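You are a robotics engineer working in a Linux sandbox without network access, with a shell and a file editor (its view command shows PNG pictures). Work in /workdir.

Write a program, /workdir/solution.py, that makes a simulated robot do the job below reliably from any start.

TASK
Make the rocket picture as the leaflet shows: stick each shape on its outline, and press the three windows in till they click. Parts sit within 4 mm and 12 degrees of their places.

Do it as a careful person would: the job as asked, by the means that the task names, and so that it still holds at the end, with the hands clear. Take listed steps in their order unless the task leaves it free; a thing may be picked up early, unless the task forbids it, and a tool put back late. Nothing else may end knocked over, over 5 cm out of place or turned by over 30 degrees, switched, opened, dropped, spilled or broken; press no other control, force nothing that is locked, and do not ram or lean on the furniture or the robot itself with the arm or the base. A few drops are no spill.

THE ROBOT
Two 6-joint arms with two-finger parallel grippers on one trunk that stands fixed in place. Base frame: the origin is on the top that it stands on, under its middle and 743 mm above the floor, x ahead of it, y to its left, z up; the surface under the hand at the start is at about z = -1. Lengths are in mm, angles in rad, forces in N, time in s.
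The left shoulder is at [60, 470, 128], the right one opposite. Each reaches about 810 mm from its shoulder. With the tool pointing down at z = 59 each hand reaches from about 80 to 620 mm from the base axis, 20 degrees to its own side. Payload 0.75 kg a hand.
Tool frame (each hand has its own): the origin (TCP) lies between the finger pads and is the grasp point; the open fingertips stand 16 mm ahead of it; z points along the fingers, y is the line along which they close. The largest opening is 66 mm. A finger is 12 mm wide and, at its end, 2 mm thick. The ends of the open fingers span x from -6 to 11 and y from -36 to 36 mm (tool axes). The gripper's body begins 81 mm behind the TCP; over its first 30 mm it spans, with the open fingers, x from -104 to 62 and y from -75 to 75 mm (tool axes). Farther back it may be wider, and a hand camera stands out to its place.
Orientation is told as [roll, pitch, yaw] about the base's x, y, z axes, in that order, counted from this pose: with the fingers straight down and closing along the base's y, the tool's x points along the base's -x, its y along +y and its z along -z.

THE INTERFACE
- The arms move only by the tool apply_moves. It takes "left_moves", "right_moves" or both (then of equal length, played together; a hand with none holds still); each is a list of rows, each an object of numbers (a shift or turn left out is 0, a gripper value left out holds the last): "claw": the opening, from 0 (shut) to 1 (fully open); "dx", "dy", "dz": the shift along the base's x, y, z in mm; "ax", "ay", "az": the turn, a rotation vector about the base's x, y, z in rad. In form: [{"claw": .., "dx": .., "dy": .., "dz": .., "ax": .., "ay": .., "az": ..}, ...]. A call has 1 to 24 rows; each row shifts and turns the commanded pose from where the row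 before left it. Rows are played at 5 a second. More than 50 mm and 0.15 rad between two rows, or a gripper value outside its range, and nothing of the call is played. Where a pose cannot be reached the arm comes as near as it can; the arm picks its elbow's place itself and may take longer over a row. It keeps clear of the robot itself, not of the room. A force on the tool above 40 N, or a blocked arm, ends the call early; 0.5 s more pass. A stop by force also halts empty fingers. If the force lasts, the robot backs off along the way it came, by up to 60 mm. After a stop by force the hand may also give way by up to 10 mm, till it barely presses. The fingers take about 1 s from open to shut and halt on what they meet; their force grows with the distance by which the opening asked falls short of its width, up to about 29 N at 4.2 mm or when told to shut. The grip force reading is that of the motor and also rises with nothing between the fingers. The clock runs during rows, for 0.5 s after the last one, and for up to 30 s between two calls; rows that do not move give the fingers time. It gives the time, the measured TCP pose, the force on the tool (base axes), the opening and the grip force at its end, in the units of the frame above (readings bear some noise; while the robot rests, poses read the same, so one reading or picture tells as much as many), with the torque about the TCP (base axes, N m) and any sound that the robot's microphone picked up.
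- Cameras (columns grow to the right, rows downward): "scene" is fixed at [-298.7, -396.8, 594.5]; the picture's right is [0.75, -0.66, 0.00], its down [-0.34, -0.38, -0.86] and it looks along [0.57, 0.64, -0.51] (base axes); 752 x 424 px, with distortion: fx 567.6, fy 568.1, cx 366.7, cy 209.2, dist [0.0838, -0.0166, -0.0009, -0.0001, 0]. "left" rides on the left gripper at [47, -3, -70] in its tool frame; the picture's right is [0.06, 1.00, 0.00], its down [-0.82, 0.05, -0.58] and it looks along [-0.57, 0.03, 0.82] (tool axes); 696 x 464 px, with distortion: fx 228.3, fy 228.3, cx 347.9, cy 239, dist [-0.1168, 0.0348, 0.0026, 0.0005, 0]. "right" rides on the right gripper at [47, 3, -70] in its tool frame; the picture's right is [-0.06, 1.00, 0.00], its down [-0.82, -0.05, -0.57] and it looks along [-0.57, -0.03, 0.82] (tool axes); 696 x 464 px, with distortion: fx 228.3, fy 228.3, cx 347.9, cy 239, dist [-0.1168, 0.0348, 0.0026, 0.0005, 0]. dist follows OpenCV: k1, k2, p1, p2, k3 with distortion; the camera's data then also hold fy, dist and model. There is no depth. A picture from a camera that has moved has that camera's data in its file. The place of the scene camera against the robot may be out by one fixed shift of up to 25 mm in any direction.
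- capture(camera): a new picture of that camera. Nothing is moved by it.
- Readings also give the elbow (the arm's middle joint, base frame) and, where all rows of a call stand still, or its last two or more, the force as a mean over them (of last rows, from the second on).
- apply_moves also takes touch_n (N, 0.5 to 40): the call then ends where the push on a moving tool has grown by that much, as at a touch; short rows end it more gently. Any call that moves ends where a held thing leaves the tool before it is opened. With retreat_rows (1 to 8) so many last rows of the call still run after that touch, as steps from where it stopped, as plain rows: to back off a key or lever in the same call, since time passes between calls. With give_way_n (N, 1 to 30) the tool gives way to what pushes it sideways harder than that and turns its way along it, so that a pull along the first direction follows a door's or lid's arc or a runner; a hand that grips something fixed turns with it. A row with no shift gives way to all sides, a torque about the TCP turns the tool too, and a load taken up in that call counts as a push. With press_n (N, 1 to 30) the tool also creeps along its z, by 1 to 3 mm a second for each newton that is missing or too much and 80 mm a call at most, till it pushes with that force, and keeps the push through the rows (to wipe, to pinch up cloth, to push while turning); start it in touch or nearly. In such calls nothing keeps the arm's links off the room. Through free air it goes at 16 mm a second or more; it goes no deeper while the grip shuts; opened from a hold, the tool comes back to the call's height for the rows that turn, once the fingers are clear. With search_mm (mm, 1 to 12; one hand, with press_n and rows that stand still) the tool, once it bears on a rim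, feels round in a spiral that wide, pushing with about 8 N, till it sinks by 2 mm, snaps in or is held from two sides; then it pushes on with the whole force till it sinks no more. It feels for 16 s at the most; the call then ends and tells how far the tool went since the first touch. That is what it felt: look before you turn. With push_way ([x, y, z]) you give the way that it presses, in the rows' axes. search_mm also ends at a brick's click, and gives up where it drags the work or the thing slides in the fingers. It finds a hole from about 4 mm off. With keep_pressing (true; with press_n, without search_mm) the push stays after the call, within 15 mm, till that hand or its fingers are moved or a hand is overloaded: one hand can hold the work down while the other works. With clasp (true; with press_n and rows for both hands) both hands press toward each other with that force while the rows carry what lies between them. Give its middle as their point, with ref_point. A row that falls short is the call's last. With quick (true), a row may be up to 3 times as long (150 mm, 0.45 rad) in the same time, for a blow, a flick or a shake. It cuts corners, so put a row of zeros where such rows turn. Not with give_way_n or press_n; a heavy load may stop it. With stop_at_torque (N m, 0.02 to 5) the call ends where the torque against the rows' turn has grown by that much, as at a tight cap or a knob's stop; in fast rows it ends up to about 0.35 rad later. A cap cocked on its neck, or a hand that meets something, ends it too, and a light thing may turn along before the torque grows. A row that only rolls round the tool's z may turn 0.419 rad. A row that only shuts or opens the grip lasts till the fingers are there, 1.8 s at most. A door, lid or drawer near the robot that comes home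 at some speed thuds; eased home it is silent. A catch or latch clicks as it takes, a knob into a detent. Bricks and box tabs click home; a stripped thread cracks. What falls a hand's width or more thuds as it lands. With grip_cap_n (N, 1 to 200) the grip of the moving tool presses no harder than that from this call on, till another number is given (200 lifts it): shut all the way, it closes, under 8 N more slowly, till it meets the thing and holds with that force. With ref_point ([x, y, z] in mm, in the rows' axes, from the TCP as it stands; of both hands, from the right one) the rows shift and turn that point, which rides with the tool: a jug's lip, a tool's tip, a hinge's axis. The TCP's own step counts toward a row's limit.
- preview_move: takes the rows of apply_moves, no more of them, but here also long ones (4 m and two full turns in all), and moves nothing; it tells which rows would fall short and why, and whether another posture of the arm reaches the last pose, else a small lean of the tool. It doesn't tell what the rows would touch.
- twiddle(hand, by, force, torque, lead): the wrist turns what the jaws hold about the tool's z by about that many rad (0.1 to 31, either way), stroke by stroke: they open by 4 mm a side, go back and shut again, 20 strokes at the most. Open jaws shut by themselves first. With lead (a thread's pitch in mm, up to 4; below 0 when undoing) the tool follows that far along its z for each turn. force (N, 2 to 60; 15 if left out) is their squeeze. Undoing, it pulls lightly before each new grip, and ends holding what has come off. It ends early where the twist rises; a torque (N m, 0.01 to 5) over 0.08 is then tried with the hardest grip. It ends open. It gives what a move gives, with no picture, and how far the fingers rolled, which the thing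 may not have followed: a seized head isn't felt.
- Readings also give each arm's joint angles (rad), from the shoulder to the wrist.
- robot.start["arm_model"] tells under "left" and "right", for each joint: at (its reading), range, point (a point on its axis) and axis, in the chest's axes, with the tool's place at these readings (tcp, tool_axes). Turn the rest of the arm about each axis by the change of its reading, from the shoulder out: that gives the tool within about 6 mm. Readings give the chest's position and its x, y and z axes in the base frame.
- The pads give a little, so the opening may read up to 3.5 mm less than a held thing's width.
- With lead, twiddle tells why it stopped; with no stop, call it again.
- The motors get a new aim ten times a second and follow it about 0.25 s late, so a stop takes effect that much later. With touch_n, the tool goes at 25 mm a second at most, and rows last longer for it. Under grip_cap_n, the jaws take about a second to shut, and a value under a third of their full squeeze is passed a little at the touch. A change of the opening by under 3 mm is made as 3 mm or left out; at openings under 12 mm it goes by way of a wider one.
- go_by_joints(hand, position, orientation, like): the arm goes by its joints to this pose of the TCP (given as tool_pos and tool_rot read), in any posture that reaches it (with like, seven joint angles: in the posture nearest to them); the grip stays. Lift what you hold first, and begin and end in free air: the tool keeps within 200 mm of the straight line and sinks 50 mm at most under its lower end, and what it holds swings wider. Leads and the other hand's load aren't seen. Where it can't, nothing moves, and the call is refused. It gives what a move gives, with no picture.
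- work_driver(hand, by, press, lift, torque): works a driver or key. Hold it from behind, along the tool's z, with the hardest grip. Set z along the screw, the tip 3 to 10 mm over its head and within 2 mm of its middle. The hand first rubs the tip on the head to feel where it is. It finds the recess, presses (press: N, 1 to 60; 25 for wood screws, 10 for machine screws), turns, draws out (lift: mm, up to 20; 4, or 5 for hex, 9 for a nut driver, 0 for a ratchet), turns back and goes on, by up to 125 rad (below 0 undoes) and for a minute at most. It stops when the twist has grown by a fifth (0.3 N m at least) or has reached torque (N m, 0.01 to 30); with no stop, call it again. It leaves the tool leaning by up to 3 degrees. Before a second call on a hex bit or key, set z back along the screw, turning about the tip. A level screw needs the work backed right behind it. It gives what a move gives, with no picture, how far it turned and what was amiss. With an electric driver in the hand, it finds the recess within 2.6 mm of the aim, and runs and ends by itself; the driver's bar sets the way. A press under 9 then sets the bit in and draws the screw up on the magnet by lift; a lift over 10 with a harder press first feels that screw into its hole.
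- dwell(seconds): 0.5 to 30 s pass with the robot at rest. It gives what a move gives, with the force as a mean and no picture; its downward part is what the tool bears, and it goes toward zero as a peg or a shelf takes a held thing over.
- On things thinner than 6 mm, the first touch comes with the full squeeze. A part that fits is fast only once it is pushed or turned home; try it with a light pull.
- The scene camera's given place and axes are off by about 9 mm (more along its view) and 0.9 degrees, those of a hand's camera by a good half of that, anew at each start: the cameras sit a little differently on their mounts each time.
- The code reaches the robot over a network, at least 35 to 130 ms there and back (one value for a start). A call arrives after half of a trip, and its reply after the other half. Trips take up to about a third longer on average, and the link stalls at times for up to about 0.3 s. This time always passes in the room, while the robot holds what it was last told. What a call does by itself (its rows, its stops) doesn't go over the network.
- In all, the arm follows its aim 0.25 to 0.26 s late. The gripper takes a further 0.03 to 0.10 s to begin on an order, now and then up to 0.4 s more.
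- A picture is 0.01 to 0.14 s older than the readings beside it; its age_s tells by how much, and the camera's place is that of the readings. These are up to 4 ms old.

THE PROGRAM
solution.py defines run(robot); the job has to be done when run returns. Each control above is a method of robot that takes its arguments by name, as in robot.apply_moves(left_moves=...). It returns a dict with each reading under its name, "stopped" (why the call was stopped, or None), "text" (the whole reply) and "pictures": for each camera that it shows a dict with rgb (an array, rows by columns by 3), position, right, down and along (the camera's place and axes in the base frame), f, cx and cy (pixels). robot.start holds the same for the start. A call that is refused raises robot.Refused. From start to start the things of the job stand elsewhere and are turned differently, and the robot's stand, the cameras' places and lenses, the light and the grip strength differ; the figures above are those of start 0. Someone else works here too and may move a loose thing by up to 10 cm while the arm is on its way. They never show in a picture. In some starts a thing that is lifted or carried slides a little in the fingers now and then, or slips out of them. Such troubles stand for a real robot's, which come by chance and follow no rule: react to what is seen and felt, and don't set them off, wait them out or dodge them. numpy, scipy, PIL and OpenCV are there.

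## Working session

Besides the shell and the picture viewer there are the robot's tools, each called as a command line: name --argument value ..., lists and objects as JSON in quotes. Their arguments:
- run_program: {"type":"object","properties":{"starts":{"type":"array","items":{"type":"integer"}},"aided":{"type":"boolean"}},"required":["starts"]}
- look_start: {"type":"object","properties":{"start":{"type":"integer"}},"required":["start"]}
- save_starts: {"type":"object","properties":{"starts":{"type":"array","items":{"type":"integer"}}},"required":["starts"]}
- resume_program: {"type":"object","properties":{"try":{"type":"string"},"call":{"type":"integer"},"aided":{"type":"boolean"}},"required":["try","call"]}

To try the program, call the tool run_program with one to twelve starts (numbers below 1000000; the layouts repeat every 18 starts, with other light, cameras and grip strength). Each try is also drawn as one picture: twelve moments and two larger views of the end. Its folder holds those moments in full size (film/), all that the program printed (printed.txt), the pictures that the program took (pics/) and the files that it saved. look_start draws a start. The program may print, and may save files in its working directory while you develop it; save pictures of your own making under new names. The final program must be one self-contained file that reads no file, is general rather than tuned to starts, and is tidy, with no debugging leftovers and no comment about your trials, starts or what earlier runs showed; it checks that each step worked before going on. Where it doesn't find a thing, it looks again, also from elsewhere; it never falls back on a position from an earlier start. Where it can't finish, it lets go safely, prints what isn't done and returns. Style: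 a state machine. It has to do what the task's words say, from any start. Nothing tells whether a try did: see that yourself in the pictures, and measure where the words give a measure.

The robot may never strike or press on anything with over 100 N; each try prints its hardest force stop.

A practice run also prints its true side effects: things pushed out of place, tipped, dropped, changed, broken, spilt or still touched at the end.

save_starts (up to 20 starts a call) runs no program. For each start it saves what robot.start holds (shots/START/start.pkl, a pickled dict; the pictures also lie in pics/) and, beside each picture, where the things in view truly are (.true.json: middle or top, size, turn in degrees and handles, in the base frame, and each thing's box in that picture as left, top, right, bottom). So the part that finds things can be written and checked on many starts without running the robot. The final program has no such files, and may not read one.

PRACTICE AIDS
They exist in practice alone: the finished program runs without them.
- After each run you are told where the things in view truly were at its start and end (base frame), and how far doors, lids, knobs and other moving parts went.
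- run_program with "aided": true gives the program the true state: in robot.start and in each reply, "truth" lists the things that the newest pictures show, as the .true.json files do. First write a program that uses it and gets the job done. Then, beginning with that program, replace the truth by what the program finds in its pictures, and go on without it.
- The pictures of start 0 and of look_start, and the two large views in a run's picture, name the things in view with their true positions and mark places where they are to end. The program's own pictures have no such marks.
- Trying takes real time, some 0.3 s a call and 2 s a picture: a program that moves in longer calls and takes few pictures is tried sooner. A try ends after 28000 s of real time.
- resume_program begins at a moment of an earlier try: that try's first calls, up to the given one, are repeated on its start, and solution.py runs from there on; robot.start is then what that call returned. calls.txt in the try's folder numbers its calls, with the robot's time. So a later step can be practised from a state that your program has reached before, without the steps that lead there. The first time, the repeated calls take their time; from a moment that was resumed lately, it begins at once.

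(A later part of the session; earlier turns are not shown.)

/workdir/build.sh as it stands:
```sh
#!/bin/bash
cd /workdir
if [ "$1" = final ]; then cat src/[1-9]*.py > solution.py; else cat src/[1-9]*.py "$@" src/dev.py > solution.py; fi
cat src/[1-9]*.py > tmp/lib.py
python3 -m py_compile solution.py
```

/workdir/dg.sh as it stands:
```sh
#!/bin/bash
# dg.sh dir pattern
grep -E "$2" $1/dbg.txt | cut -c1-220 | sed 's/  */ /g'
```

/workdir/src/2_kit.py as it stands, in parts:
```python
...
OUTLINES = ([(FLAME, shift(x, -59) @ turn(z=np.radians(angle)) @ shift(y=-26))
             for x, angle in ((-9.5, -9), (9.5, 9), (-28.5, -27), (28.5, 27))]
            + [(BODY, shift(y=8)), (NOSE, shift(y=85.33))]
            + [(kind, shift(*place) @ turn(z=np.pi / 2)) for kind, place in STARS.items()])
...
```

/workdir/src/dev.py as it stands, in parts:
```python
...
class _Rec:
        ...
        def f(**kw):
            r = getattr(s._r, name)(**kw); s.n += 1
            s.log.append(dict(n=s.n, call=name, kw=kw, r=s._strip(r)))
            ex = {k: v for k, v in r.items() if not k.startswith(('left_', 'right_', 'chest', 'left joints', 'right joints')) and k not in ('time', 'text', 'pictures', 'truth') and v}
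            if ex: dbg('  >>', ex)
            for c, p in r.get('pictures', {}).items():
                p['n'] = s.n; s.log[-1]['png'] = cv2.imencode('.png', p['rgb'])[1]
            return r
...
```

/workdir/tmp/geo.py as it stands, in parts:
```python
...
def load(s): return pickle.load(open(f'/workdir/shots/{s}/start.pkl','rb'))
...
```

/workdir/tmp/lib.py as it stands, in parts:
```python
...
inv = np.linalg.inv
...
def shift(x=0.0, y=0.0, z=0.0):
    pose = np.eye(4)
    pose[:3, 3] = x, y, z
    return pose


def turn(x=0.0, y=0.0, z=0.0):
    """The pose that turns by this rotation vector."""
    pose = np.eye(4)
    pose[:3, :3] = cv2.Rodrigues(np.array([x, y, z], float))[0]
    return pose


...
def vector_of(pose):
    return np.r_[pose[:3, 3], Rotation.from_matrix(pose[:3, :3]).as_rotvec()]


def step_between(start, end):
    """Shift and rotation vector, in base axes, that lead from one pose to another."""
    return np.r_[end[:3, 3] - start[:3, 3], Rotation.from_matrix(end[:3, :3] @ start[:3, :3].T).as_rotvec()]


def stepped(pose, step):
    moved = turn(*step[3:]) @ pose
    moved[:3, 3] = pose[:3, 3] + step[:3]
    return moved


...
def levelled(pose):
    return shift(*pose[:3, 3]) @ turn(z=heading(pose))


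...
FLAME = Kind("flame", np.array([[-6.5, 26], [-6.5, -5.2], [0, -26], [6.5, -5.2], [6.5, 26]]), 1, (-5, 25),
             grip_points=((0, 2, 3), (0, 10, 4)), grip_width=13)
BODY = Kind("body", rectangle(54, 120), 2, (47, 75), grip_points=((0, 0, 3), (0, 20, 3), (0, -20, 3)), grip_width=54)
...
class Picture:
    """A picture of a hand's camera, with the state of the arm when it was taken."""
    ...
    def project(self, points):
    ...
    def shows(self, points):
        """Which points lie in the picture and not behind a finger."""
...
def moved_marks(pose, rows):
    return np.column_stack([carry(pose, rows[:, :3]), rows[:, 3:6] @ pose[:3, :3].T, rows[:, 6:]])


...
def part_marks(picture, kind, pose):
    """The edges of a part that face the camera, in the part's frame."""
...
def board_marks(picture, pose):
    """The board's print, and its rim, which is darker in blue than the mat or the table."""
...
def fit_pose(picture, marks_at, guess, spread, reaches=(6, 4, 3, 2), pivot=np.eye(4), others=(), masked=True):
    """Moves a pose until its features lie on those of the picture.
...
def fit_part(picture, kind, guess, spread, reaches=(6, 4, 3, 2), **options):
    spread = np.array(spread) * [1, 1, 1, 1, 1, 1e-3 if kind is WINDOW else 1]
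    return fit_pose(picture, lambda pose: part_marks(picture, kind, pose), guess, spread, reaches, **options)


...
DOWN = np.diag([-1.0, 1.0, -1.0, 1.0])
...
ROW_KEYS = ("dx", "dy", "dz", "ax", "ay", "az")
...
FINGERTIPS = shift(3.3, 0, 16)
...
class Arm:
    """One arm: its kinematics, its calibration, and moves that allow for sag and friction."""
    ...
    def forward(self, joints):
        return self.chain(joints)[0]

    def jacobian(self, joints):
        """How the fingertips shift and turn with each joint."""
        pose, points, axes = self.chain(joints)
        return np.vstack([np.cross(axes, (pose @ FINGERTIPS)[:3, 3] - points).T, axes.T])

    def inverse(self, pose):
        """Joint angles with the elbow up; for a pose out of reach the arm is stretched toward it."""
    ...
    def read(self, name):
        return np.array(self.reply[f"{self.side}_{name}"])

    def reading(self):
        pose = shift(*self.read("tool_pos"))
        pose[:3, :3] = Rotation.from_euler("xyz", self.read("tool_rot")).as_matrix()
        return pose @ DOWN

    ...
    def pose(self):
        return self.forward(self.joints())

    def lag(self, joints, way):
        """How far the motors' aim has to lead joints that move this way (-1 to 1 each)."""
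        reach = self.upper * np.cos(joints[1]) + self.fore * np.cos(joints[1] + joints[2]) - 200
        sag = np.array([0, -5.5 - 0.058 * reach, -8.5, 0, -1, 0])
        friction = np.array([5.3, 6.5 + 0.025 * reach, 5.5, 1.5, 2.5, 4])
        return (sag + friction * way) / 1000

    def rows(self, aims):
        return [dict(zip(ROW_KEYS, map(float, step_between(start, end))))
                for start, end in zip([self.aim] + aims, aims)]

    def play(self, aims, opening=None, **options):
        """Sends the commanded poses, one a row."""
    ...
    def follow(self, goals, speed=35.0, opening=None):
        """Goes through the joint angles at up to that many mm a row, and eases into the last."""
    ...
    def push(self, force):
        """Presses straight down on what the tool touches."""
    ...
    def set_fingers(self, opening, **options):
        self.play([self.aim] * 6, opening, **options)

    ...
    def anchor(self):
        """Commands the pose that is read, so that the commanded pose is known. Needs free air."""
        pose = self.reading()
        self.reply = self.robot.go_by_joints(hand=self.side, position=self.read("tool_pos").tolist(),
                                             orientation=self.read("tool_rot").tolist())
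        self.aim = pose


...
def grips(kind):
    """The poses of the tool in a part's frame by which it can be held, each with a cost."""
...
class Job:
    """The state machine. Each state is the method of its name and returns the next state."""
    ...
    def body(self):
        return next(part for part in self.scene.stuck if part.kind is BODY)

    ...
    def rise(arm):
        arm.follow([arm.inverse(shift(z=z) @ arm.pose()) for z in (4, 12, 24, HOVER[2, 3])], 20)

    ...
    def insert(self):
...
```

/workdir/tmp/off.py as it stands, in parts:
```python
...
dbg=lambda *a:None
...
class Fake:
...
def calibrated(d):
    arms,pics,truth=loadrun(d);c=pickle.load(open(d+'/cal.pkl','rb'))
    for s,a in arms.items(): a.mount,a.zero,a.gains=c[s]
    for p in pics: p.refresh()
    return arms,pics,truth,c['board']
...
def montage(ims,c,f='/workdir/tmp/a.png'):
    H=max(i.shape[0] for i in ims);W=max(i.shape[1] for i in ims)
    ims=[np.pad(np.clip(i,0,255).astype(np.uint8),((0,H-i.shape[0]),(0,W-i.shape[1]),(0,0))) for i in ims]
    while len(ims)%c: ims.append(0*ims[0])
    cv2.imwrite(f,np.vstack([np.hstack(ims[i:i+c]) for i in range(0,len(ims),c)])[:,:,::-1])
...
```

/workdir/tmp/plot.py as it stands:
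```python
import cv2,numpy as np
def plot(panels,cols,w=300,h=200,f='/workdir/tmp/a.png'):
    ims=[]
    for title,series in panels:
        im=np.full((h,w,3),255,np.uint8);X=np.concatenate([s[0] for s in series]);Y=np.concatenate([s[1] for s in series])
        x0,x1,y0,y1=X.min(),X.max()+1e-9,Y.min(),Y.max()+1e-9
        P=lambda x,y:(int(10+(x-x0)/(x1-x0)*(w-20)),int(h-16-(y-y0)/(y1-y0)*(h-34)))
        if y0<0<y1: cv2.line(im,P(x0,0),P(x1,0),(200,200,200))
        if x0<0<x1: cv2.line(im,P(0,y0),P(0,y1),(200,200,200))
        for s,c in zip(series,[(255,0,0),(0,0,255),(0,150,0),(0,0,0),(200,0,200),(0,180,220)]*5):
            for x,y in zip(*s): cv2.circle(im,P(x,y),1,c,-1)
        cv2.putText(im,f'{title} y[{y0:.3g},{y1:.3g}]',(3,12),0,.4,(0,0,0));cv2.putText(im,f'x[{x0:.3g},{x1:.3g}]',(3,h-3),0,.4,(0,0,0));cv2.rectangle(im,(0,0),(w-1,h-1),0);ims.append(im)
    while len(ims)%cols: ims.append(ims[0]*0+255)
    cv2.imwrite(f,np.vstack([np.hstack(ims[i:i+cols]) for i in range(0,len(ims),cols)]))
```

View /workdir/tmp/a.png

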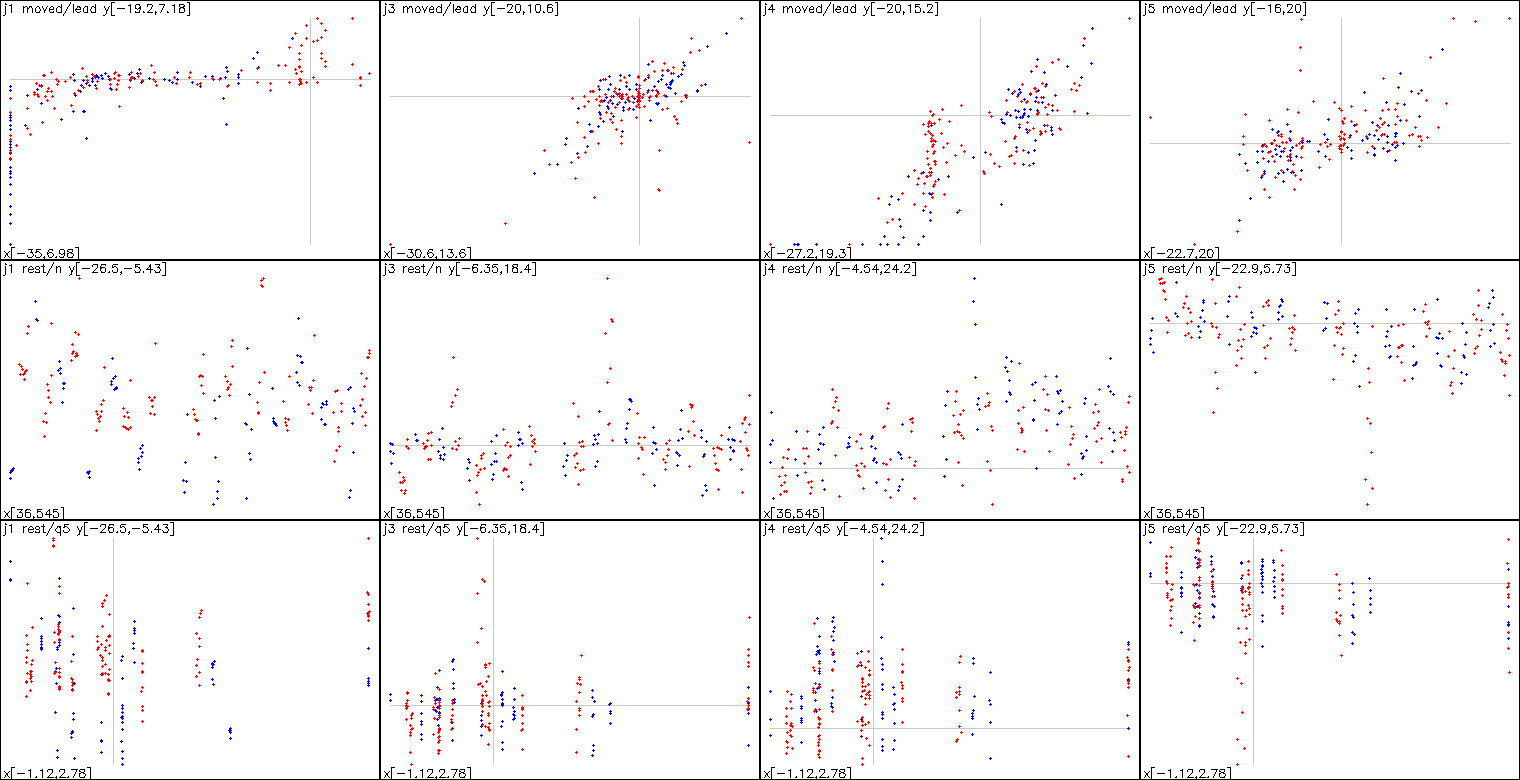

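```bash
cd /workdir/tmp && cat > q5.py <<'E'
from off import *
from plot import plot
log=pickle.load(open('/workdir/runs/009_start18/log.pkl','rb'))
print(log[50]['r']['text'][:300])
def eul(p,f):
    e=Rotation.from_matrix((p@DOWN)[:3,:3]).as_euler('xyz');q=shift(*p[:3,3].round(1));q[:3,:3]=Rotation.from_euler('xyz',f(e)).as_matrix();return q@DOWN
I=lambda x:x
H={'none':(I,I),'row3':(lambda v:np.r_[v[:3].round(1),v[3:].round(3)],I),'rowdeg':(lambda v:np.r_[v[:3].round(1),np.radians(np.degrees(v[3:]).round(1))],I),
'abs3':(I,lambda p:eul(p,lambda e:e.round(3))),'absdeg':(I,lambda p:eul(p,lambda e:np.radians(np.degrees(e).round(1))))}
P=[]
for h,(fr,fc) in H.items():
    a=Arm(Fake(log[0]['r']),'left');R=[]
    for l in log[1:]:
        if l['call']=='apply_moves' and 'left_moves' in l['kw']:
            for r in l['kw']['left_moves']: a.aim=stepped(a.aim,fr(np.array([r.get(k,0) for k in ROW_KEYS])))
            a.aim=fc(a.aim);a.reply=l['r'];q=a.inverse(a.reading());R.append(np.r_[l['n'],(a.inverse(a.aim)-q-a.lag(q,0))*1e3])
    R=np.array(R);print(h,np.median(abs(R[:,1:]),0))
    if h=='none':
        for j in range(6):P.append((f'j{j}',[(R[:,0],R[:,j+1].clip(-20,20))]))
plot(P,2,760,220)
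E
timeout 100 python3 q5.py
```

```text
time: 101.0
left_tool_pos: [282.5, 202.7, 35.8]
left_tool_rot: [0.007, -0.012, -0.302]
left_wrist_force: [-1.0, 0.8, 0.4]
left_ft_torque: [0.05, 0.0, 0.05]
left_opening: 12.2
left_finger_force: 14.5
left_joint angles: [0.883, 0.159, 0.0, 2.053, -0.014, 0.925, 0.588]
left_elbow: [126.8, 387.9, 415.1]
none [0.53 1.76 2.22 1.43 4.39 2.07]
row3 [ 4.35 10.79 14.72 13.49 24.21 17.13]
rowdeg [10.5  13.38 31.16 33.04 41.21 24.  ]
abs3 [1.29 2.4  3.17 3.85 5.88 3.17]
absdeg [ 3.11  5.47 10.09  8.28 18.92  7.82]
```

View /workdir/tmp/a.png

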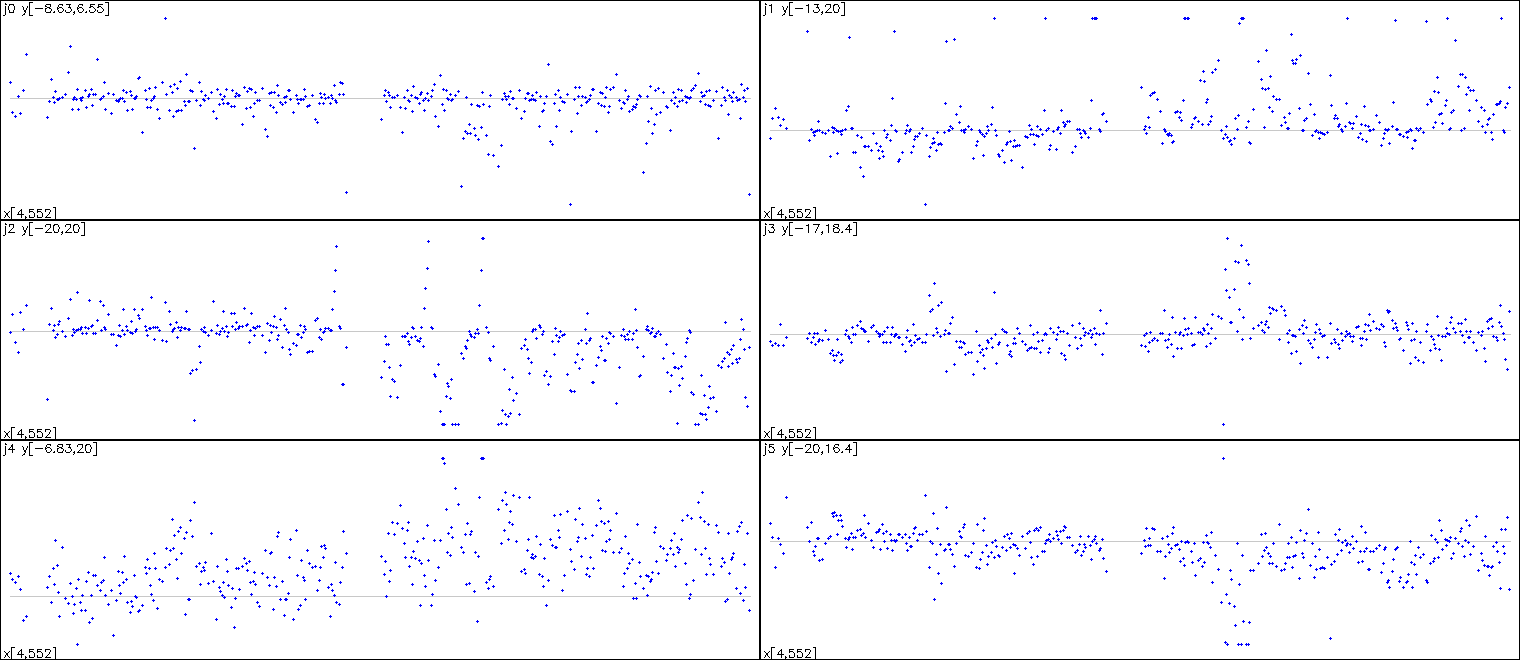

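```bash
cd /workdir && sed -i 's/^SOCKETS = .*/SOCKETS = (-38.0, 0.0, 38.0)/; s/^SOCKET_RADIUS = .*/SOCKET_RADIUS = 12.7/; s/^SOCKET_DEPTH = .*/SOCKET_DEPTH = 3.0/' src/2_kit.py && cd tmp && cat > q6.py <<'E'
from off import *
d='/workdir/runs/009_start18'
arms,pics,truth,board=calibrated(d);P={p.data['n']:p for p in pics};N=sorted(P);ims=[];stuck=[]
D=np.array([1,1,1,57,57,57])
def show(p,rows,im):
    for q,s in zip(p.project(rows[:,:3]),p.shows(rows[:,:3])):
        if s: cv2.circle(im,(int((q[0]+.5)*2),int((q[1]+.5)*2)),1,(0,255,255),-1)
for n,(k,pl) in zip((48,82,121,156,194,384,421,456,492,530),OUTLINES):
    o=f'{k.name[:5]}';i=N.index(n)
    for m,z in zip(N[i:i+3],(28,3,0)):
        p=P[m];piv=shift(*pl[:2,3])
        f=fit_part(p,k,board@shift(z=z)@pl,[3,3,1.5,.03,.03,.1],(14,10,8,5,3,2))
        b=fit_pose(p,lambda q:board_marks(p,q),board,[4,4,2,.004,.004,.02],(12,8,5,3,2),piv,[(k,f.pose)]+[(kk,board@q) for kk,q in stuck])
        e=vector_of(inv(pl)@inv(b.pose)@f.pose)*D;h=inv(p.tool)@f.pose
        if z==28:h0=h;b0=b.pose
        if z==3:o+=f' low {e} heldchg {vector_of(inv(h0)@h)[:3]} boardchg {vector_of(inv(b0@pl)@b.pose@pl)[:3]}'
        if z==0:o+=f' final {e[:2]}';stuck.append((k,inv(b.pose)@f.pose))
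        board=levelled(b.pose@piv)@inv(piv)
        if z==3:
            im=cv2.resize(p.rgb,None,fx=2,fy=2,interpolation=cv2.INTER_CUBIC);show(p,moved_marks(f.pose,part_marks(p,k,f.pose)),im);ims.append(im[200:560,500:900])
    print(o)
montage([ims[i] for i in(0,1,3,4,5,6,8,9)],4)
E
timeout 100 python3 q6.py | sed 's/  */ /g'
```

```text
flame low [-0.97 0.8 2.44 -0.34 0.45 0.21] heldchg [ 0.07 -0.16 0.11] boardchg [0.23 0.15 0.16] final [1.13 3.35]
flame low [ 0.08 -0.86 3.83 0.66 -0.12 0.39] heldchg [ 0.26 -0.44 0.43] boardchg [ 0.12 0.1 -0.17] final [ 0.2 -0.36]
flame low [ 1.75 1.09 2.67 -0.26 0.33 -0.03] heldchg [ 0.03 -0.04 -0.17] boardchg [-0.47 -0.13 -0.27] final [2.61 1.52]
flame low [ 0.52 -0.12 4.4 -0.09 -0.74 0.35] heldchg [ 0.4 -0.21 0.44] boardchg [ 0.14 0.1 -0.19] final [1.18 0.13]
body low [-0.01 1.21 3.17 -0.12 -0.05 0.01] heldchg [-0. -0.02 0.01] boardchg [-0.11 -0.12 0.21] final [-0.51 0.82]
nose low [-6.35 0.25 3.51 0.9 0.1 1.63] heldchg [-8.54 -3.65 -5.98] boardchg [-0.13 0.04 0.39] final [0. 4.37]
pink low [-0.78 0.09 2.66 -0.3 -1.03 0.23] heldchg [-1.07 0.26 1.36] boardchg [0.03 0.44 0.19] final [ 1.22 -1.73]
green low [ 0.29 -0.79 2.37 -0.25 -0.57 0.01] heldchg [ 0.05 0.31 -0.22] boardchg [ 0.18 0.75 -0.05] final [ 1.41 -1.56]
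blue low [-1.29 1.42 2.6 -1.21 -0.76 0.01] heldchg [-1.1 0.9 1.64] boardchg [-0.55 0.57 -0.28] final [-0.2 0.5]
gold low [ 0.88 -0.48 3.49 -0.73 -1.2 -0.94] heldchg [ 0.23 0.01 -0.54] boardchg [ 0.02 0.08 -0.17] final [-0.69 0.87]
```

View /workdir/tmp/a.png

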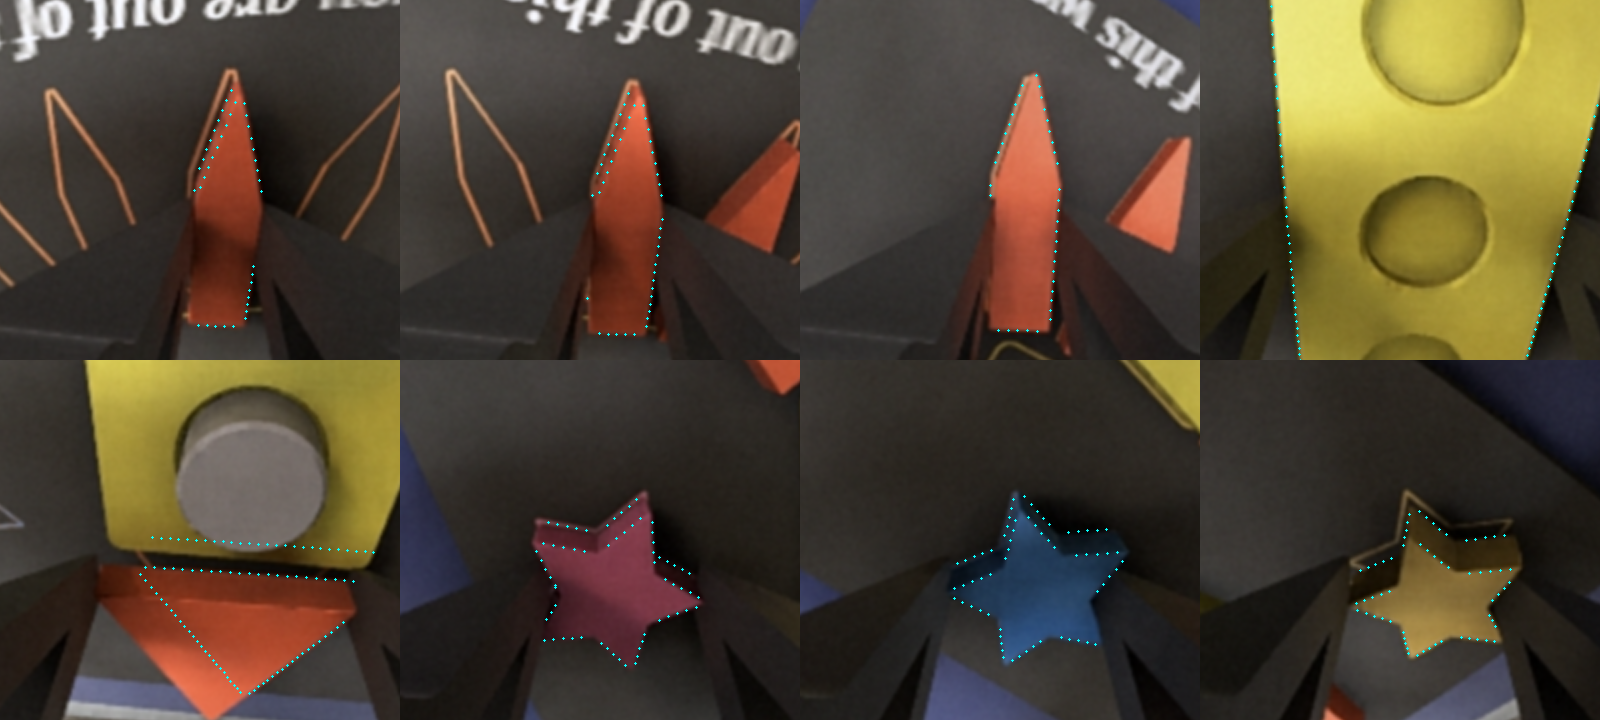

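```bash
cd /workdir && cat > tmp/e5.py <<'E'
LIMIT=500
def run(robot):
    import pickle
    job=Job(robot);c=pickle.loads(bytes.fromhex(CAL))
    for a in job.arms: a.mount,a.zero,a.gains=c[a.side];a.drawn_mount=c[a.side+'d']
    a=job.arms[0];a.anchor();board=c['board']
    def tr(tag):
        r=robot.capture(camera='left');dbg(tag,[(t['name'][:3],t['centre'],t['yaw'],t['tilt'],t['foot_top_z']) for t in r['truth'] if t['name'][:3] in WATCH]);return Picture(r['pictures']['left'],a)
    a.follow([a.inverse(shift(*(board@shift(y=8))[:2,3],70)@DOWN)])
    WATCH=('win','pic')
    p=tr('start');f=fit_part(p,BODY,board@shift(y=9),[3,3,1,.005,.005,.1],(10,6,4,2,2));body=levelled(f.pose);dbg(f.share)
    rng=np.random.default_rng(0)
    for k in range(24):
        q0=a.inverse(a.reading());A=a.inverse(a.aim);d=np.zeros(6);d[3:5]=rng.uniform(-6e-3,6e-3,2)*(k%6>0);p0=a.reading()
        a.play([a.forward(A+d*s) for s in ((1,) if k<12 else (.5,1,1,1))])
        dbg('n',d[3:5]*1e3,(a.inverse(a.reading())-q0)*1e3,(a.jacobian(q0)@d)[:3],step_between(p0,a.reading())[:3])
    a.set_fingers(0,grip_cap_n=10)
    for y in (-38,0,38):
        tool=shift(*(body@shift(0,y,24))[:3,3])@DOWN@inv(FINGERTIPS)
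        a.follow([a.inverse(shift(z=20)@tool),a.inverse(tool)],10)
        for force in (3,3,3,8,12,16,20,25,30,35):
            a.push(force)
        tr('pressed');a.push(0);job.rise(a);tr('after')
    WATCH=('fla','pic')
    src=body@shift(y=-9)@OUTLINES[3][1];tool=src@list(grips(FLAME))[0][0]
    if abs(a.inverse(tool)[5])>1.6: tool=src@list(grips(FLAME))[7][0]
    a.follow([a.inverse(shift(z=30)@tool)],20,22);a.follow([a.inverse(tool)],8);a.set_fingers(0,grip_cap_n=200);tr('gripped')
    t0=a.pose()
    for z in (3,6,10,15,22):
        a.follow([a.inverse(shift(z=z)@t0)],3);dbg(z,a.read('wrist_force'),a.pose()[2,3]-t0[2,3]);tr('lift')
E
python3 - <<'E'
import sys;sys.path.insert(0,'/workdir/tmp')
from off import *
d='/workdir/runs/009_start18'
c=pickle.load(open(d+'/cal.pkl','rb'));log=pickle.load(open(d+'/log.pkl','rb'))
for s in('left','right'):c[s+'d']=Arm(Fake(log[0]['r']),s).drawn_mount
open('/workdir/tmp/e5.py','a').write(f"CAL='{pickle.dumps(c).hex()}'\n")
E
./build.sh tmp/e5.py
```

```text
(no output)
```

resume_program --try "009_start18" --call 361 --aided true

```text
start 18: the program ran to its end; ended at 608 s after 0 calls; force stops 0; side effects: none; picture: runs/010_start18/film.png
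truly, at the start (base frame, mm): picture board middle [360.0, 184.0, -2.0], turned -94.0 degrees; rocket body middle [367.0, 362.0, 1.0], turned -60.0 degrees; nose cone middle [455.0, -9.0, 1.0], turned -115.0 degrees; flame shape middle [189.0, 193.0, -1.0], turned 14.0 degrees; flame shape middle [266.0, 408.0, 1.0], turned -37.0 degrees; flame shape middle [193.0, -18.0, 1.0], turned 127.0 degrees; flame shape middle [90.0, 27.0, -1.0], turned -136.0 degrees; star shape middle [335.0, -48.0, 1.0], turned 81.0 degrees; star shape middle [458.0, 561.0, -1.0], turned -80.0 degrees; star shape middle [82.0, 127.0, -1.0], turned 25.0 degrees; star shape middle [486.0, 411.0, 1.0], turned 127.0 degrees; window disc middle [394.0, -105.0, 2.0], turned 16.0 degrees; window disc middle [339.0, -164.0, 1.0], turned 89.0 degrees; window disc middle [315.0, 45.0, 2.0], turned 25.0 degrees; letter tile middle [322.0, -217.0, 21.0], turned -94.0 degrees; letter tile middle [237.0, -211.0, 21.0], turned -94.0 degrees
truly, at the end (base frame, mm): picture board middle [361.0, 185.0, -2.0], turned -94.0 degrees; rocket body middle [370.0, 185.0, 5.0], turned -94.0 degrees; nose cone middle [455.0, -9.0, 1.0], turned -115.0 degrees; flame shape middle [282.0, 227.0, 5.0], turned -121.0 degrees; flame shape middle [275.0, 177.0, 5.0], turned -85.0 degrees; flame shape middle [281.0, 203.0, 5.0], turned -102.0 degrees; flame shape middle [279.0, 150.0, 5.0], turned -67.0 degrees; star shape middle [335.0, -48.0, 1.0], turned 81.0 degrees; star shape middle [458.0, 561.0, -1.0], turned -80.0 degrees; star shape middle [82.0, 127.0, -1.0], turned 25.0 degrees; star shape middle [486.0, 411.0, 1.0], turned 127.0 degrees; window disc middle [408.0, 182.0, 14.0], turned 43.0 degrees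; window disc middle [371.0, 185.0, 15.0], turned 82.0 degrees; window disc middle [332.0, 188.0, 14.0], turned 32.0 degrees; letter tile middle [313.0, -341.0, 21.0], turned -94.0 degrees; letter stand middle [303.0, -554.0, 33.0], turned -94.0 degrees
Traceback (most recent call last):
  File "solution.py", line 1339, in run
    try: _run(REC)
         ~~~~^^^^^
  File "solution.py", line 1275, in run
    job=Job(robot);c=pickle.loads(bytes.fromhex(CAL))
  File "solution.py", line 1021, in __init__
    self.arms = [Arm(robot, "left"), Arm(robot, "right")]
                                     ~~~^^^^^^^^^^^^^^^^
  File "solution.py", line 593, in __init__
    self.drawn_mount = inv(self.reading()) @ camera_pose(robot.start["pictures"][side])
                                                         ~~~~~~~~~~~~~~~~~~~~~~~^^^^^^
KeyError: 'right'
```

```bash
cd /workdir && sed -i "s/^    import pickle$/    import pickle;robot.start['pictures']['right']=robot.start['pictures']['left']/" tmp/e5.py && ./build.sh tmp/e5.py
```

```text
(no output)
```

resume_program --try "009_start18" --call 361 --aided true

```text
start 18: the program ran to its end; ended at 735 s after 87 calls; force stops 0; side effects: rc flame3 is still touched; picture: runs/011_start18/film.png
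truly, at the start (base frame, mm): picture board middle [360.0, 184.0, -2.0], turned -94.0 degrees; rocket body middle [367.0, 362.0, 1.0], turned -60.0 degrees; nose cone middle [455.0, -9.0, 1.0], turned -115.0 degrees; flame shape middle [189.0, 193.0, -1.0], turned 14.0 degrees; flame shape middle [266.0, 408.0, 1.0], turned -37.0 degrees; flame shape middle [193.0, -18.0, 1.0], turned 127.0 degrees; flame shape middle [90.0, 27.0, -1.0], turned -136.0 degrees; star shape middle [335.0, -48.0, 1.0], turned 81.0 degrees; star shape middle [458.0, 561.0, -1.0], turned -80.0 degrees; star shape middle [82.0, 127.0, -1.0], turned 25.0 degrees; star shape middle [486.0, 411.0, 1.0], turned 127.0 degrees; window disc middle [394.0, -105.0, 2.0], turned 16.0 degrees; window disc middle [339.0, -164.0, 1.0], turned 89.0 degrees; window disc middle [315.0, 45.0, 2.0], turned 25.0 degrees; letter tile middle [322.0, -217.0, 21.0], turned -94.0 degrees; letter tile middle [237.0, -211.0, 21.0], turned -94.0 degrees
truly, at the end (base frame, mm): picture board middle [362.0, 184.0, -2.0], turned -94.0 degrees; rocket body middle [371.0, 184.0, 5.0], turned -94.0 degrees; nose cone middle [455.0, -9.0, 1.0], turned -115.0 degrees; flame shape middle [284.0, 226.0, 5.0], turned -121.0 degrees; flame shape middle [276.0, 176.0, 5.0], turned -85.0 degrees; flame shape middle [282.0, 202.0, 5.0], turned -102.0 degrees; flame shape middle [280.0, 148.0, 26.0], turned -67.0 degrees; star shape middle [335.0, -48.0, 1.0], turned 81.0 degrees; star shape middle [458.0, 561.0, -1.0], turned -80.0 degrees; star shape middle [82.0, 127.0, -1.0], turned 25.0 degrees; star shape middle [486.0, 411.0, 1.0], turned 127.0 degrees; window disc middle [409.0, 181.0, 12.0], turned 43.0 degrees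; window disc middle [371.0, 184.0, 12.0], turned 81.0 degrees; window disc middle [333.0, 187.0, 12.0], turned 31.0 degrees; letter tile middle [313.0, -341.0, 21.0], turned -94.0 degrees; letter stand middle [303.0, -554.0, 33.0], turned -94.0 degrees
```

```bash
cd /workdir; ./dg.sh runs/011_start18 . | sed 's/\.0,/,/g; s/\.0\]/]/g'
```

```text
[3] start [('pic', [361, 185, -2], -94, 0, [-4, 0]), ('win', [408, 182, 14], 43, 0, [7, 20]), ('win', [371, 185, 15], 82, 8, [7, 23]), ('win', [332, 188, 14], 32, 0, [7, 20.0
[3] 1.0
[4] n [ 0. -0.] [0. 0. 0. 0. 0. 0.] [0. 0. 0.] [0. 0. 0.]
[5] n [-5.51 -5.8 ] [-0.51 0.82 -1.27 -3.96 0.2 -0.82] [ 0.17 -1.65 -0. ] [-0.4 -0.9 0. ]
[6] n [3.76 4.95] [-0.77 0.11 -0.15 1.35 -1.54 0.66] [-0.27 1.27 -0. ] [ 0.2 -0.3 0. ]
[7] n [1.28 2.75] [ 0.67 0.36 -0.56 1.55 0.01 0.01] [-0.26 0.59 0. ] [0.5 0.3 0. ]
[8] n [0.52 5.22] [ 0.19 -0.63 0.97 -0.02 -0.35 2.2 ] [-0.75 0.85 0. ] [-0.1 0.2 0. ]
[9] n [ 3.79 -5.97] [-0.44 0.35 -0.55 1.08 2.22 -0.91] [ 1.44 -0.34 -0.01] [-0.2 0.2 0. ]
[10] n [ 0. -0.] [0. 0. 0. 0. 0. 0.] [0. 0. 0.] [0. 0. 0.]
[11] n [ 2.76 -3.89] [ 0.33 0.2 -0.29 0.28 -3.51 0.22] [ 0.98 -0.18 -0.01] [ 0.7 -0.4 0. ]
[12] n [4.36 0.5 ] [ 0.41 -0.99 1.61 10.85 -1.9 -1.29] [ 0.51 0.7 -0. ] [1.4 1.6 0. ]
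[13] n [-2.4 -0.93] [-0.68 0.48 -0.74 -0.81 -0.28 -4.32] [-0.18 -0.48 -0. ] [-0.1 -0.5 0. ]
[14] n [-5.66 -4.51] [ 0.49 0.99 -1.49 -6.5 -6.61 2.33] [-0.06 -1.48 -0.01] [ 0.6 -1.9 0. ]
[15] n [2.05 1.77] [ 0.28 -0.56 0.89 -1.08 -2.35 0.76] [-0. 0.55 -0. ] [ 0.1 -0.2 0. ]
[16] n [ 0. -0.] [0. 0. 0. 0. 0. 0.] [0. 0. 0.] [0. 0. 0.]
[17] n [5.97 5.77] [-0.57 -0.64 0.55 5.15 8.78 -1.83] [-0.11 1.7 -0.01] [-0.9 1.8 0.1]
[18] n [2.23 1.81] [ 0.82 -0.22 0.35 0.86 0.48 0.44] [0.02 0.59 0. ] [0.2 0.5 0. ]
[19] n [ 2.26 -1.33] [0. 0. 0. 0. 0. 0.] [0.51 0.12 0. ] [0. 0. 0.]
[20] n [-4.38 2.66] [0. 0. 0. 0. 0. 0.] [-1. -0.23 -0. ] [0. 0. 0.]
[21] n [ 0.3 -2.28] [0. 0. 0. 0. 0. 0.] [ 0.4 -0.3 0. ] [0. 0. 0.]
[22] n [-0. 0.] [0. 0. 0. 0. 0. 0.] [0. 0. 0.] [0. 0. 0.]
[23] n [ 5.21 -1.71] [0. 0. 0. 0. 0. 0.] [0.97 0.49 0. ] [0. 0. 0.]
[24] n [ 0.86 -2.14] [0. 0. 0. 0. 0. 0.] [ 0.45 -0.2 0. ] [0. 0. 0.]
[25] n [ 1.13 -1.95] [0. 0. 0. 0. 0. 0.] [ 0.46 -0.13 0. ] [0. 0. 0.]
[26] n [-1.3 4.68] [0. 0. 0. 0. 0. 0.] [-0.91 0.51 -0. ] [0. 0. 0.]
[27] n [-3.27 1.48] [0. 0. 0. 0. 0. 0.] [-0.67 -0.25 -0. ] [0. 0. 0.]
[30] push 3 [0.5 0.4 0.9] [-0.1 0.1 -2.19]
[31] push 3 [-1.3 1.7 1.2] [-0.51 0.9 -2.98]
[32] push 3 [-1.3 1.7 3. ] [ 0.1 -0.1 -0.1]
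[33] push 8 [-2.2 2.2 7.5] [ 0.1 -0.1 -0.2]
[34] push 12 [-2.3 1.8 11.2] [ 0.2 -0.1 -0.09]
[35] push 16 [-1.6 1.6 14. ] [-0. -0.2 -0.09]
[36] push 20 [-2.4 2.5 15.9] [ 0.2 0.3 -0.4]
[37] >> {'heard': 'snap'}
[37] push 25 [-2.2 1. 17.6] [-0. -0. -0.79]
[38] push 30 [-1.7 1.8 21.6] [ 0. -0.1 -0.1]
[39] push 35 [-1.5 1.6 24.2] [ 0.1 -0. 0. ]
[40] pressed [('pic', [361, 185, -2], -94, 0, [-4, 0]), ('win', [408, 182, 14], 43, 0, [7, 20]), ('win', [370, 185, 14], 81, 0, [7, 20]), ('win', [332, 188, 12], 31, 1, [5, 1
[41] push 0 [0.3 0.3 0.6] [-0.1 -0.3 0.5]
[43] after [('pic', [361, 185, -2], -94, 0, [-4, 0]), ('win', [408, 182, 14], 43, 0, [7, 20]), ('win', [370, 185, 14], 81, 0, [7, 20]), ('win', [332, 187, 12], 31, 0, [6, 19.
[45] push 3 [-1.6 1.4 0.9] [-1.2 0.19 -2.09]
[46] push 3 [-0.6 0.4 1.3] [ 0. -0.2 -1. ]
[47] push 3 [-2.5 1.9 1. ] [-0.71 0.99 -2.58]
[48] push 8 [-2.7 2.7 7.9] [ 0.2 -0.1 -0.3]
[49] push 12 [-3.1 2.6 12.1] [ 0.4 -0.4 -0.39]
[50] >> {'heard': 'snap'}
[50] push 16 [-2.1 1.1 13.1] [-0.3 0.1 -0.59]
[51] push 20 [-2.2 2.4 16.2] [ 0.2 -0.1 -0.09]
[52] push 25 [-1.9 1.8 18.7] [ 0. -0.1 0. ]
[53] push 30 [-2.7 2.5 22.1] [ 0.1 -0.1 -0.09]
[54] push 35 [-2.2 2.5 24.8] [ 0.1 -0. 0. ]
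[55] pressed [('pic', [361, 184, -2], -94, 0, [-4, 0]), ('win', [409, 182, 13], 43, 0, [7, 20]), ('win', [371, 184, 12], 81, 0, [6, 19]), ('win', [333, 187, 12], 31, 0, [6, 1
[56] push 0 [-2. 2.4 -0.5] [-0.8 -0.31 0.82]
[58] after [('pic', [361, 184, -2], -94, 0, [-4, 0]), ('win', [409, 182, 14], 43, 0, [7, 20]), ('win', [371, 184, 12], 81, 0, [6, 19]), ('win', [333, 187, 12], 31, 0, [6, 19.
[60] push 3 [-2.5 2.1 0.6] [-1.51 0.99 -3.57]
[61] push 3 [-2.9 2.5 1.4] [-0.91 0.59 -2.58]
[62] push 3 [-2.4 1.9 3.8] [ 0.1 -0.1 0. ]
[63] push 8 [-3.1 2.8 8.1] [ 0.1 -0.1 -0.2]
[64] push 12 [-2.1 2.6 9.8] [ 0.2 -0.1 -0.09]
[65] push 16 [-2.5 2.4 11.7] [ 0.1 -0.1 -0.2]
[66] >> {'heard': 'snap'}
[66] push 20 [-3.1 2.9 15. ] [ 0. -0.6 -0.98]
[67] push 25 [-2.8 2.2 19.7] [ 0.2 -0.1 -0.09]
[68] push 30 [-1.6 2.1 21.9] [ 0.1 -0.1 -0.1]
[69] push 35 [-4.1 3.1 25. ] [ 0.2 -0.2 -0.09]
[70] pressed [('pic', [362, 184, -2], -94, 0, [-4, 0]), ('win', [409, 181, 12], 43, 2, [5, 19]), ('win', [371, 184, 12], 81, 0, [6, 19]), ('win', [333, 187, 12], 31, 0, [6, 1
[71] push 0 [-0.6 0.2 -0.3] [ 0.6 -0.49 1.1 ]
[73] after [('pic', [362, 184, -2], -94, 0, [-4, 0]), ('win', [409, 181, 12], 43, 0, [6, 19]), ('win', [371, 184, 12], 81, 0, [6, 19]), ('win', [333, 187, 12], 31, 0, [6, 19.
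[77] gripped [('pic', [362, 184, -2], -94, 0, [-4, 0]), ('fla', [284, 226, 5], -121, 0, [0, 10]), ('fla', [277, 176, 5], -85, 0, [0, 10]), ('fla', [283, 202, 5], -102, 0, [0,
[78] 3 [ 0.7 -0.2 -0.4] 2.805639043147096
[79] lift [('pic', [362, 184, -2], -94, 0, [-4, 0]), ('fla', [284, 226, 5], -121, 0, [0, 10]), ('fla', [276, 176, 5], -85, 0, [0, 10]), ('fla', [282, 202, 5], -102, 0, [0, 10
[80] 6 [-0.6 0.5 -1.6] 5.908076874751259
[81] lift [('pic', [362, 184, -2], -94, 0, [-4, 0]), ('fla', [284, 226, 5], -121, 0, [0, 10]), ('fla', [276, 176, 5], -85, 0, [0, 10]), ('fla', [282, 202, 5], -102, 0, [0, 10
[82] 10 [-0.1 -0.1 -1.3] 8.820144646846046
[83] lift [('pic', [362, 184, -2], -94, 0, [-4, 0]), ('fla', [284, 226, 5], -121, 0, [0, 10]), ('fla', [276, 176, 5], -85, 0, [0, 10]), ('fla', [282, 202, 5], -102, 0, [0, 10
[84] 15 [-0.1 0.8 -0.1] 15.818773443765082
[85] lift [('pic', [362, 184, -2], -94, 0, [-4, 0]), ('fla', [284, 226, 5], -121, 0, [0, 10]), ('fla', [276, 176, 5], -85, 0, [0, 10]), ('fla', [282, 202, 5], -102, 0, [0, 10
[86] 22 [-0.7 0. -0.7] 21.225456176982334
[87] lift [('pic', [362, 184, -2], -94, 0, [-4, 0]), ('fla', [284, 226, 5], -121, 0, [0, 10]), ('fla', [276, 176, 5], -85, 0, [0, 10]), ('fla', [282, 202, 5], -102, 0, [0, 10
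[87] real 104 cpu 1
```

```bash
cd /workdir && python3 - <<'E'
s=open('tmp/e5.py').read()
head=s[:s.index("    rng=np.random")];cal=s[s.index("CAL='"):]
head=head.replace("[(t['name'][:3],t['centre'],t['yaw'],t['tilt'],t['foot_top_z']) for t in r['truth'] if t['name'][:3] in WATCH]","' '.join(t['name'][:1]+str([int(v) for v in t['centre']+[t['yaw']]]) for t in r['truth'] if t['name'][:3] in WATCH)")
open('tmp/e6.py','w').write(head+'''
    WATCH=('fla','pic','roc');B=body@shift(y=-9)
    a.set_fingers(0,grip_cap_n=10)
    def at(P,x,y,z): return P@shift(x,y,z)@turn(z=np.pi/2)@DOWN@inv(FINGERTIPS)
    def shove(P,x0,s,y=10):
        a.follow([a.inverse(at(P,x0,y,35)),a.inverse(at(P,x0,y,4))],10)
        for d in (6,10):
            a.follow([a.inverse(at(P,x0+s*d,y,4))],2);dbg(d,a.read('wrist_force'),(inv(P)@a.pose()@FINGERTIPS)[:3,3])
        a.follow([a.inverse(at(P,x0,y,4)),a.inverse(at(P,x0,y,35))],10);tr('shoved')
    def press(P,y,F):
        a.follow([a.inverse(at(P,0,y,35)),a.inverse(at(P,0,y,13))],8)
        for force in (3,3,F,F):a.push(force)
        a.push(0);job.rise(a);tr('pressed')
    tr('0')
    shove(B@OUTLINES[2][1],-16,1)
    press(B@OUTLINES[3][1],8,25)
    shove(B@OUTLINES[3][1],18,-1)
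    shove(body,-38,1,30)
'''+cal)
E
./build.sh tmp/e6.py
```

```text
(no output)
```

resume_program --try "009_start18" --call 361 --aided true

```text
start 18: the program ran to its end; ended at 665 s after 28 calls; force stops 0; side effects: none; picture: runs/012_start18/film.png
truly, at the start (base frame, mm): picture board middle [360.0, 184.0, -2.0], turned -94.0 degrees; rocket body middle [367.0, 362.0, 1.0], turned -60.0 degrees; nose cone middle [455.0, -9.0, 1.0], turned -115.0 degrees; flame shape middle [189.0, 193.0, -1.0], turned 14.0 degrees; flame shape middle [266.0, 408.0, 1.0], turned -37.0 degrees; flame shape middle [193.0, -18.0, 1.0], turned 127.0 degrees; flame shape middle [90.0, 27.0, -1.0], turned -136.0 degrees; star shape middle [335.0, -48.0, 1.0], turned 81.0 degrees; star shape middle [458.0, 561.0, -1.0], turned -80.0 degrees; star shape middle [82.0, 127.0, -1.0], turned 25.0 degrees; star shape middle [486.0, 411.0, 1.0], turned 127.0 degrees; window disc middle [394.0, -105.0, 2.0], turned 16.0 degrees; window disc middle [339.0, -164.0, 1.0], turned 89.0 degrees; window disc middle [315.0, 45.0, 2.0], turned 25.0 degrees; letter tile middle [322.0, -217.0, 21.0], turned -94.0 degrees; letter tile middle [237.0, -211.0, 21.0], turned -94.0 degrees
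truly, at the end (base frame, mm): picture board middle [362.0, 184.0, -2.0], turned -94.0 degrees; rocket body middle [371.0, 184.0, 5.0], turned -94.0 degrees; nose cone middle [455.0, -9.0, 1.0], turned -115.0 degrees; flame shape middle [284.0, 226.0, 5.0], turned -121.0 degrees; flame shape middle [276.0, 176.0, 5.0], turned -85.0 degrees; flame shape middle [282.0, 202.0, 5.0], turned -102.0 degrees; flame shape middle [280.0, 150.0, 5.0], turned -67.0 degrees; star shape middle [335.0, -48.0, 1.0], turned 81.0 degrees; star shape middle [458.0, 561.0, -1.0], turned -80.0 degrees; star shape middle [82.0, 127.0, -1.0], turned 25.0 degrees; star shape middle [486.0, 411.0, 1.0], turned 127.0 degrees; window disc middle [409.0, 182.0, 14.0], turned 43.0 degrees; window disc middle [371.0, 184.0, 14.0], turned 78.0 degrees; window disc middle [333.0, 187.0, 14.0], turned 32.0 degrees; letter tile middle [313.0, -341.0, 21.0], turned -94.0 degrees; letter stand middle [303.0, -554.0, 33.0], turned -94.0 degrees
```

```bash
cd /workdir; ./dg.sh runs/012_start18 .
```

```text
[3] start p[361, 185, -2, -94] w[408, 182, 14, 43] w[371, 185, 15, 82] w[332, 188, 14, 32]
[3] 1.0
[5] 0 p[361, 185, -2, -94] r[370, 185, 5, -94] f[282, 227, 5, -121] f[275, 177, 5, -85] f[281, 203, 5, -102] f[279, 150, 5, -67]
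[7] 6 [-0.5 2.2 -0.5] [-10.61 8.52 3.16]
[8] 10 [-1.4 2. 0. ] [-6.73 8.51 3.26]
[10] shoved p[361, 185, -2, -94] r[370, 185, 5, -94] f[282, 227, 5, -121] f[275, 177, 5, -85] f[281, 203, 5, -102] f[279, 150, 5, -67]
[12] push 3 [-0.1 1.1 0.9] [ 0.1 0.1 -1.2]
[13] push 3 [-0.3 1.6 0.2] [-0.4 0.3 -1.39]
[14] push 25 [-1.3 1.4 16.2] [-0.51 0.9 -2.58]
[15] push 25 [ 0. 0.4 18.7] [ 0.1 -0.1 0. ]
[16] push 0 [-1.3 0.9 2.1] [ 0. -0.1 0.2]
[18] pressed p[361, 185, -2, -94] r[370, 185, 5, -94] f[283, 227, 5, -121] f[276, 177, 5, -85] f[282, 203, 5, -102] f[280, 150, 5, -67]
[20] 6 [-1. -0.1 0.4] [13.48 9.76 5.63]
[21] 10 [ 1.5 -0.8 -1.5] [10.94 9.14 5.02]
[23] shoved p[361, 185, -2, -94] r[370, 185, 5, -94] f[283, 227, 5, -121] f[276, 177, 5, -85] f[282, 203, 5, -102] f[280, 150, 5, -67]
[25] 6 [-1.8 1.5 -0.3] [-32.12 28.32 4.33]
[26] 10 [-2.2 1.3 -1. ] [-29.89 29.09 4.43]
[28] shoved p[362, 184, -2, -94] r[371, 184, 5, -94] f[284, 226, 5, -121] f[276, 176, 5, -85] f[282, 202, 5, -102] f[280, 150, 5, -67]
[28] real 37 cpu 1
```

```bash
cd /workdir && sed -i 's/for d in (6,10):/for d in (8,14,20):/' tmp/e6.py && ./build.sh tmp/e6.py
```

```text
(no output)
```

resume_program --try "009_start18" --call 361 --aided true

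```text
start 18: the program ran to its end; ended at 675 s after 31 calls; force stops 0; side effects: none; picture: runs/013_start18/film.png
truly, at the start (base frame, mm): picture board middle [360.0, 184.0, -2.0], turned -94.0 degrees; rocket body middle [367.0, 362.0, 1.0], turned -60.0 degrees; nose cone middle [455.0, -9.0, 1.0], turned -115.0 degrees; flame shape middle [189.0, 193.0, -1.0], turned 14.0 degrees; flame shape middle [266.0, 408.0, 1.0], turned -37.0 degrees; flame shape middle [193.0, -18.0, 1.0], turned 127.0 degrees; flame shape middle [90.0, 27.0, -1.0], turned -136.0 degrees; star shape middle [335.0, -48.0, 1.0], turned 81.0 degrees; star shape middle [458.0, 561.0, -1.0], turned -80.0 degrees; star shape middle [82.0, 127.0, -1.0], turned 25.0 degrees; star shape middle [486.0, 411.0, 1.0], turned 127.0 degrees; window disc middle [394.0, -105.0, 2.0], turned 16.0 degrees; window disc middle [339.0, -164.0, 1.0], turned 89.0 degrees; window disc middle [315.0, 45.0, 2.0], turned 25.0 degrees; letter tile middle [322.0, -217.0, 21.0], turned -94.0 degrees; letter tile middle [237.0, -211.0, 21.0], turned -94.0 degrees
truly, at the end (base frame, mm): picture board middle [357.0, 180.0, -2.0], turned -97.0 degrees; rocket body middle [366.0, 180.0, 5.0], turned -97.0 degrees; nose cone middle [455.0, -9.0, 1.0], turned -115.0 degrees; flame shape middle [281.0, 226.0, 5.0], turned -124.0 degrees; flame shape middle [271.0, 177.0, 5.0], turned -87.0 degrees; flame shape middle [279.0, 201.0, 5.0], turned -104.0 degrees; flame shape middle [273.0, 150.0, 5.0], turned -69.0 degrees; star shape middle [335.0, -48.0, 1.0], turned 81.0 degrees; star shape middle [458.0, 561.0, -1.0], turned -80.0 degrees; star shape middle [82.0, 127.0,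 -1.0], turned 25.0 degrees; star shape middle [486.0, 411.0, 1.0], turned 127.0 degrees; window disc middle [404.0, 176.0, 14.0], turned 40.0 degrees; window disc middle [366.0, 180.0, 14.0], turned 77.0 degrees; window disc middle [328.0, 184.0, 14.0], turned 29.0 degrees; letter tile middle [313.0, -341.0, 21.0], turned -94.0 degrees; letter stand middle [303.0, -554.0, 33.0], turned -94.0 degrees
```

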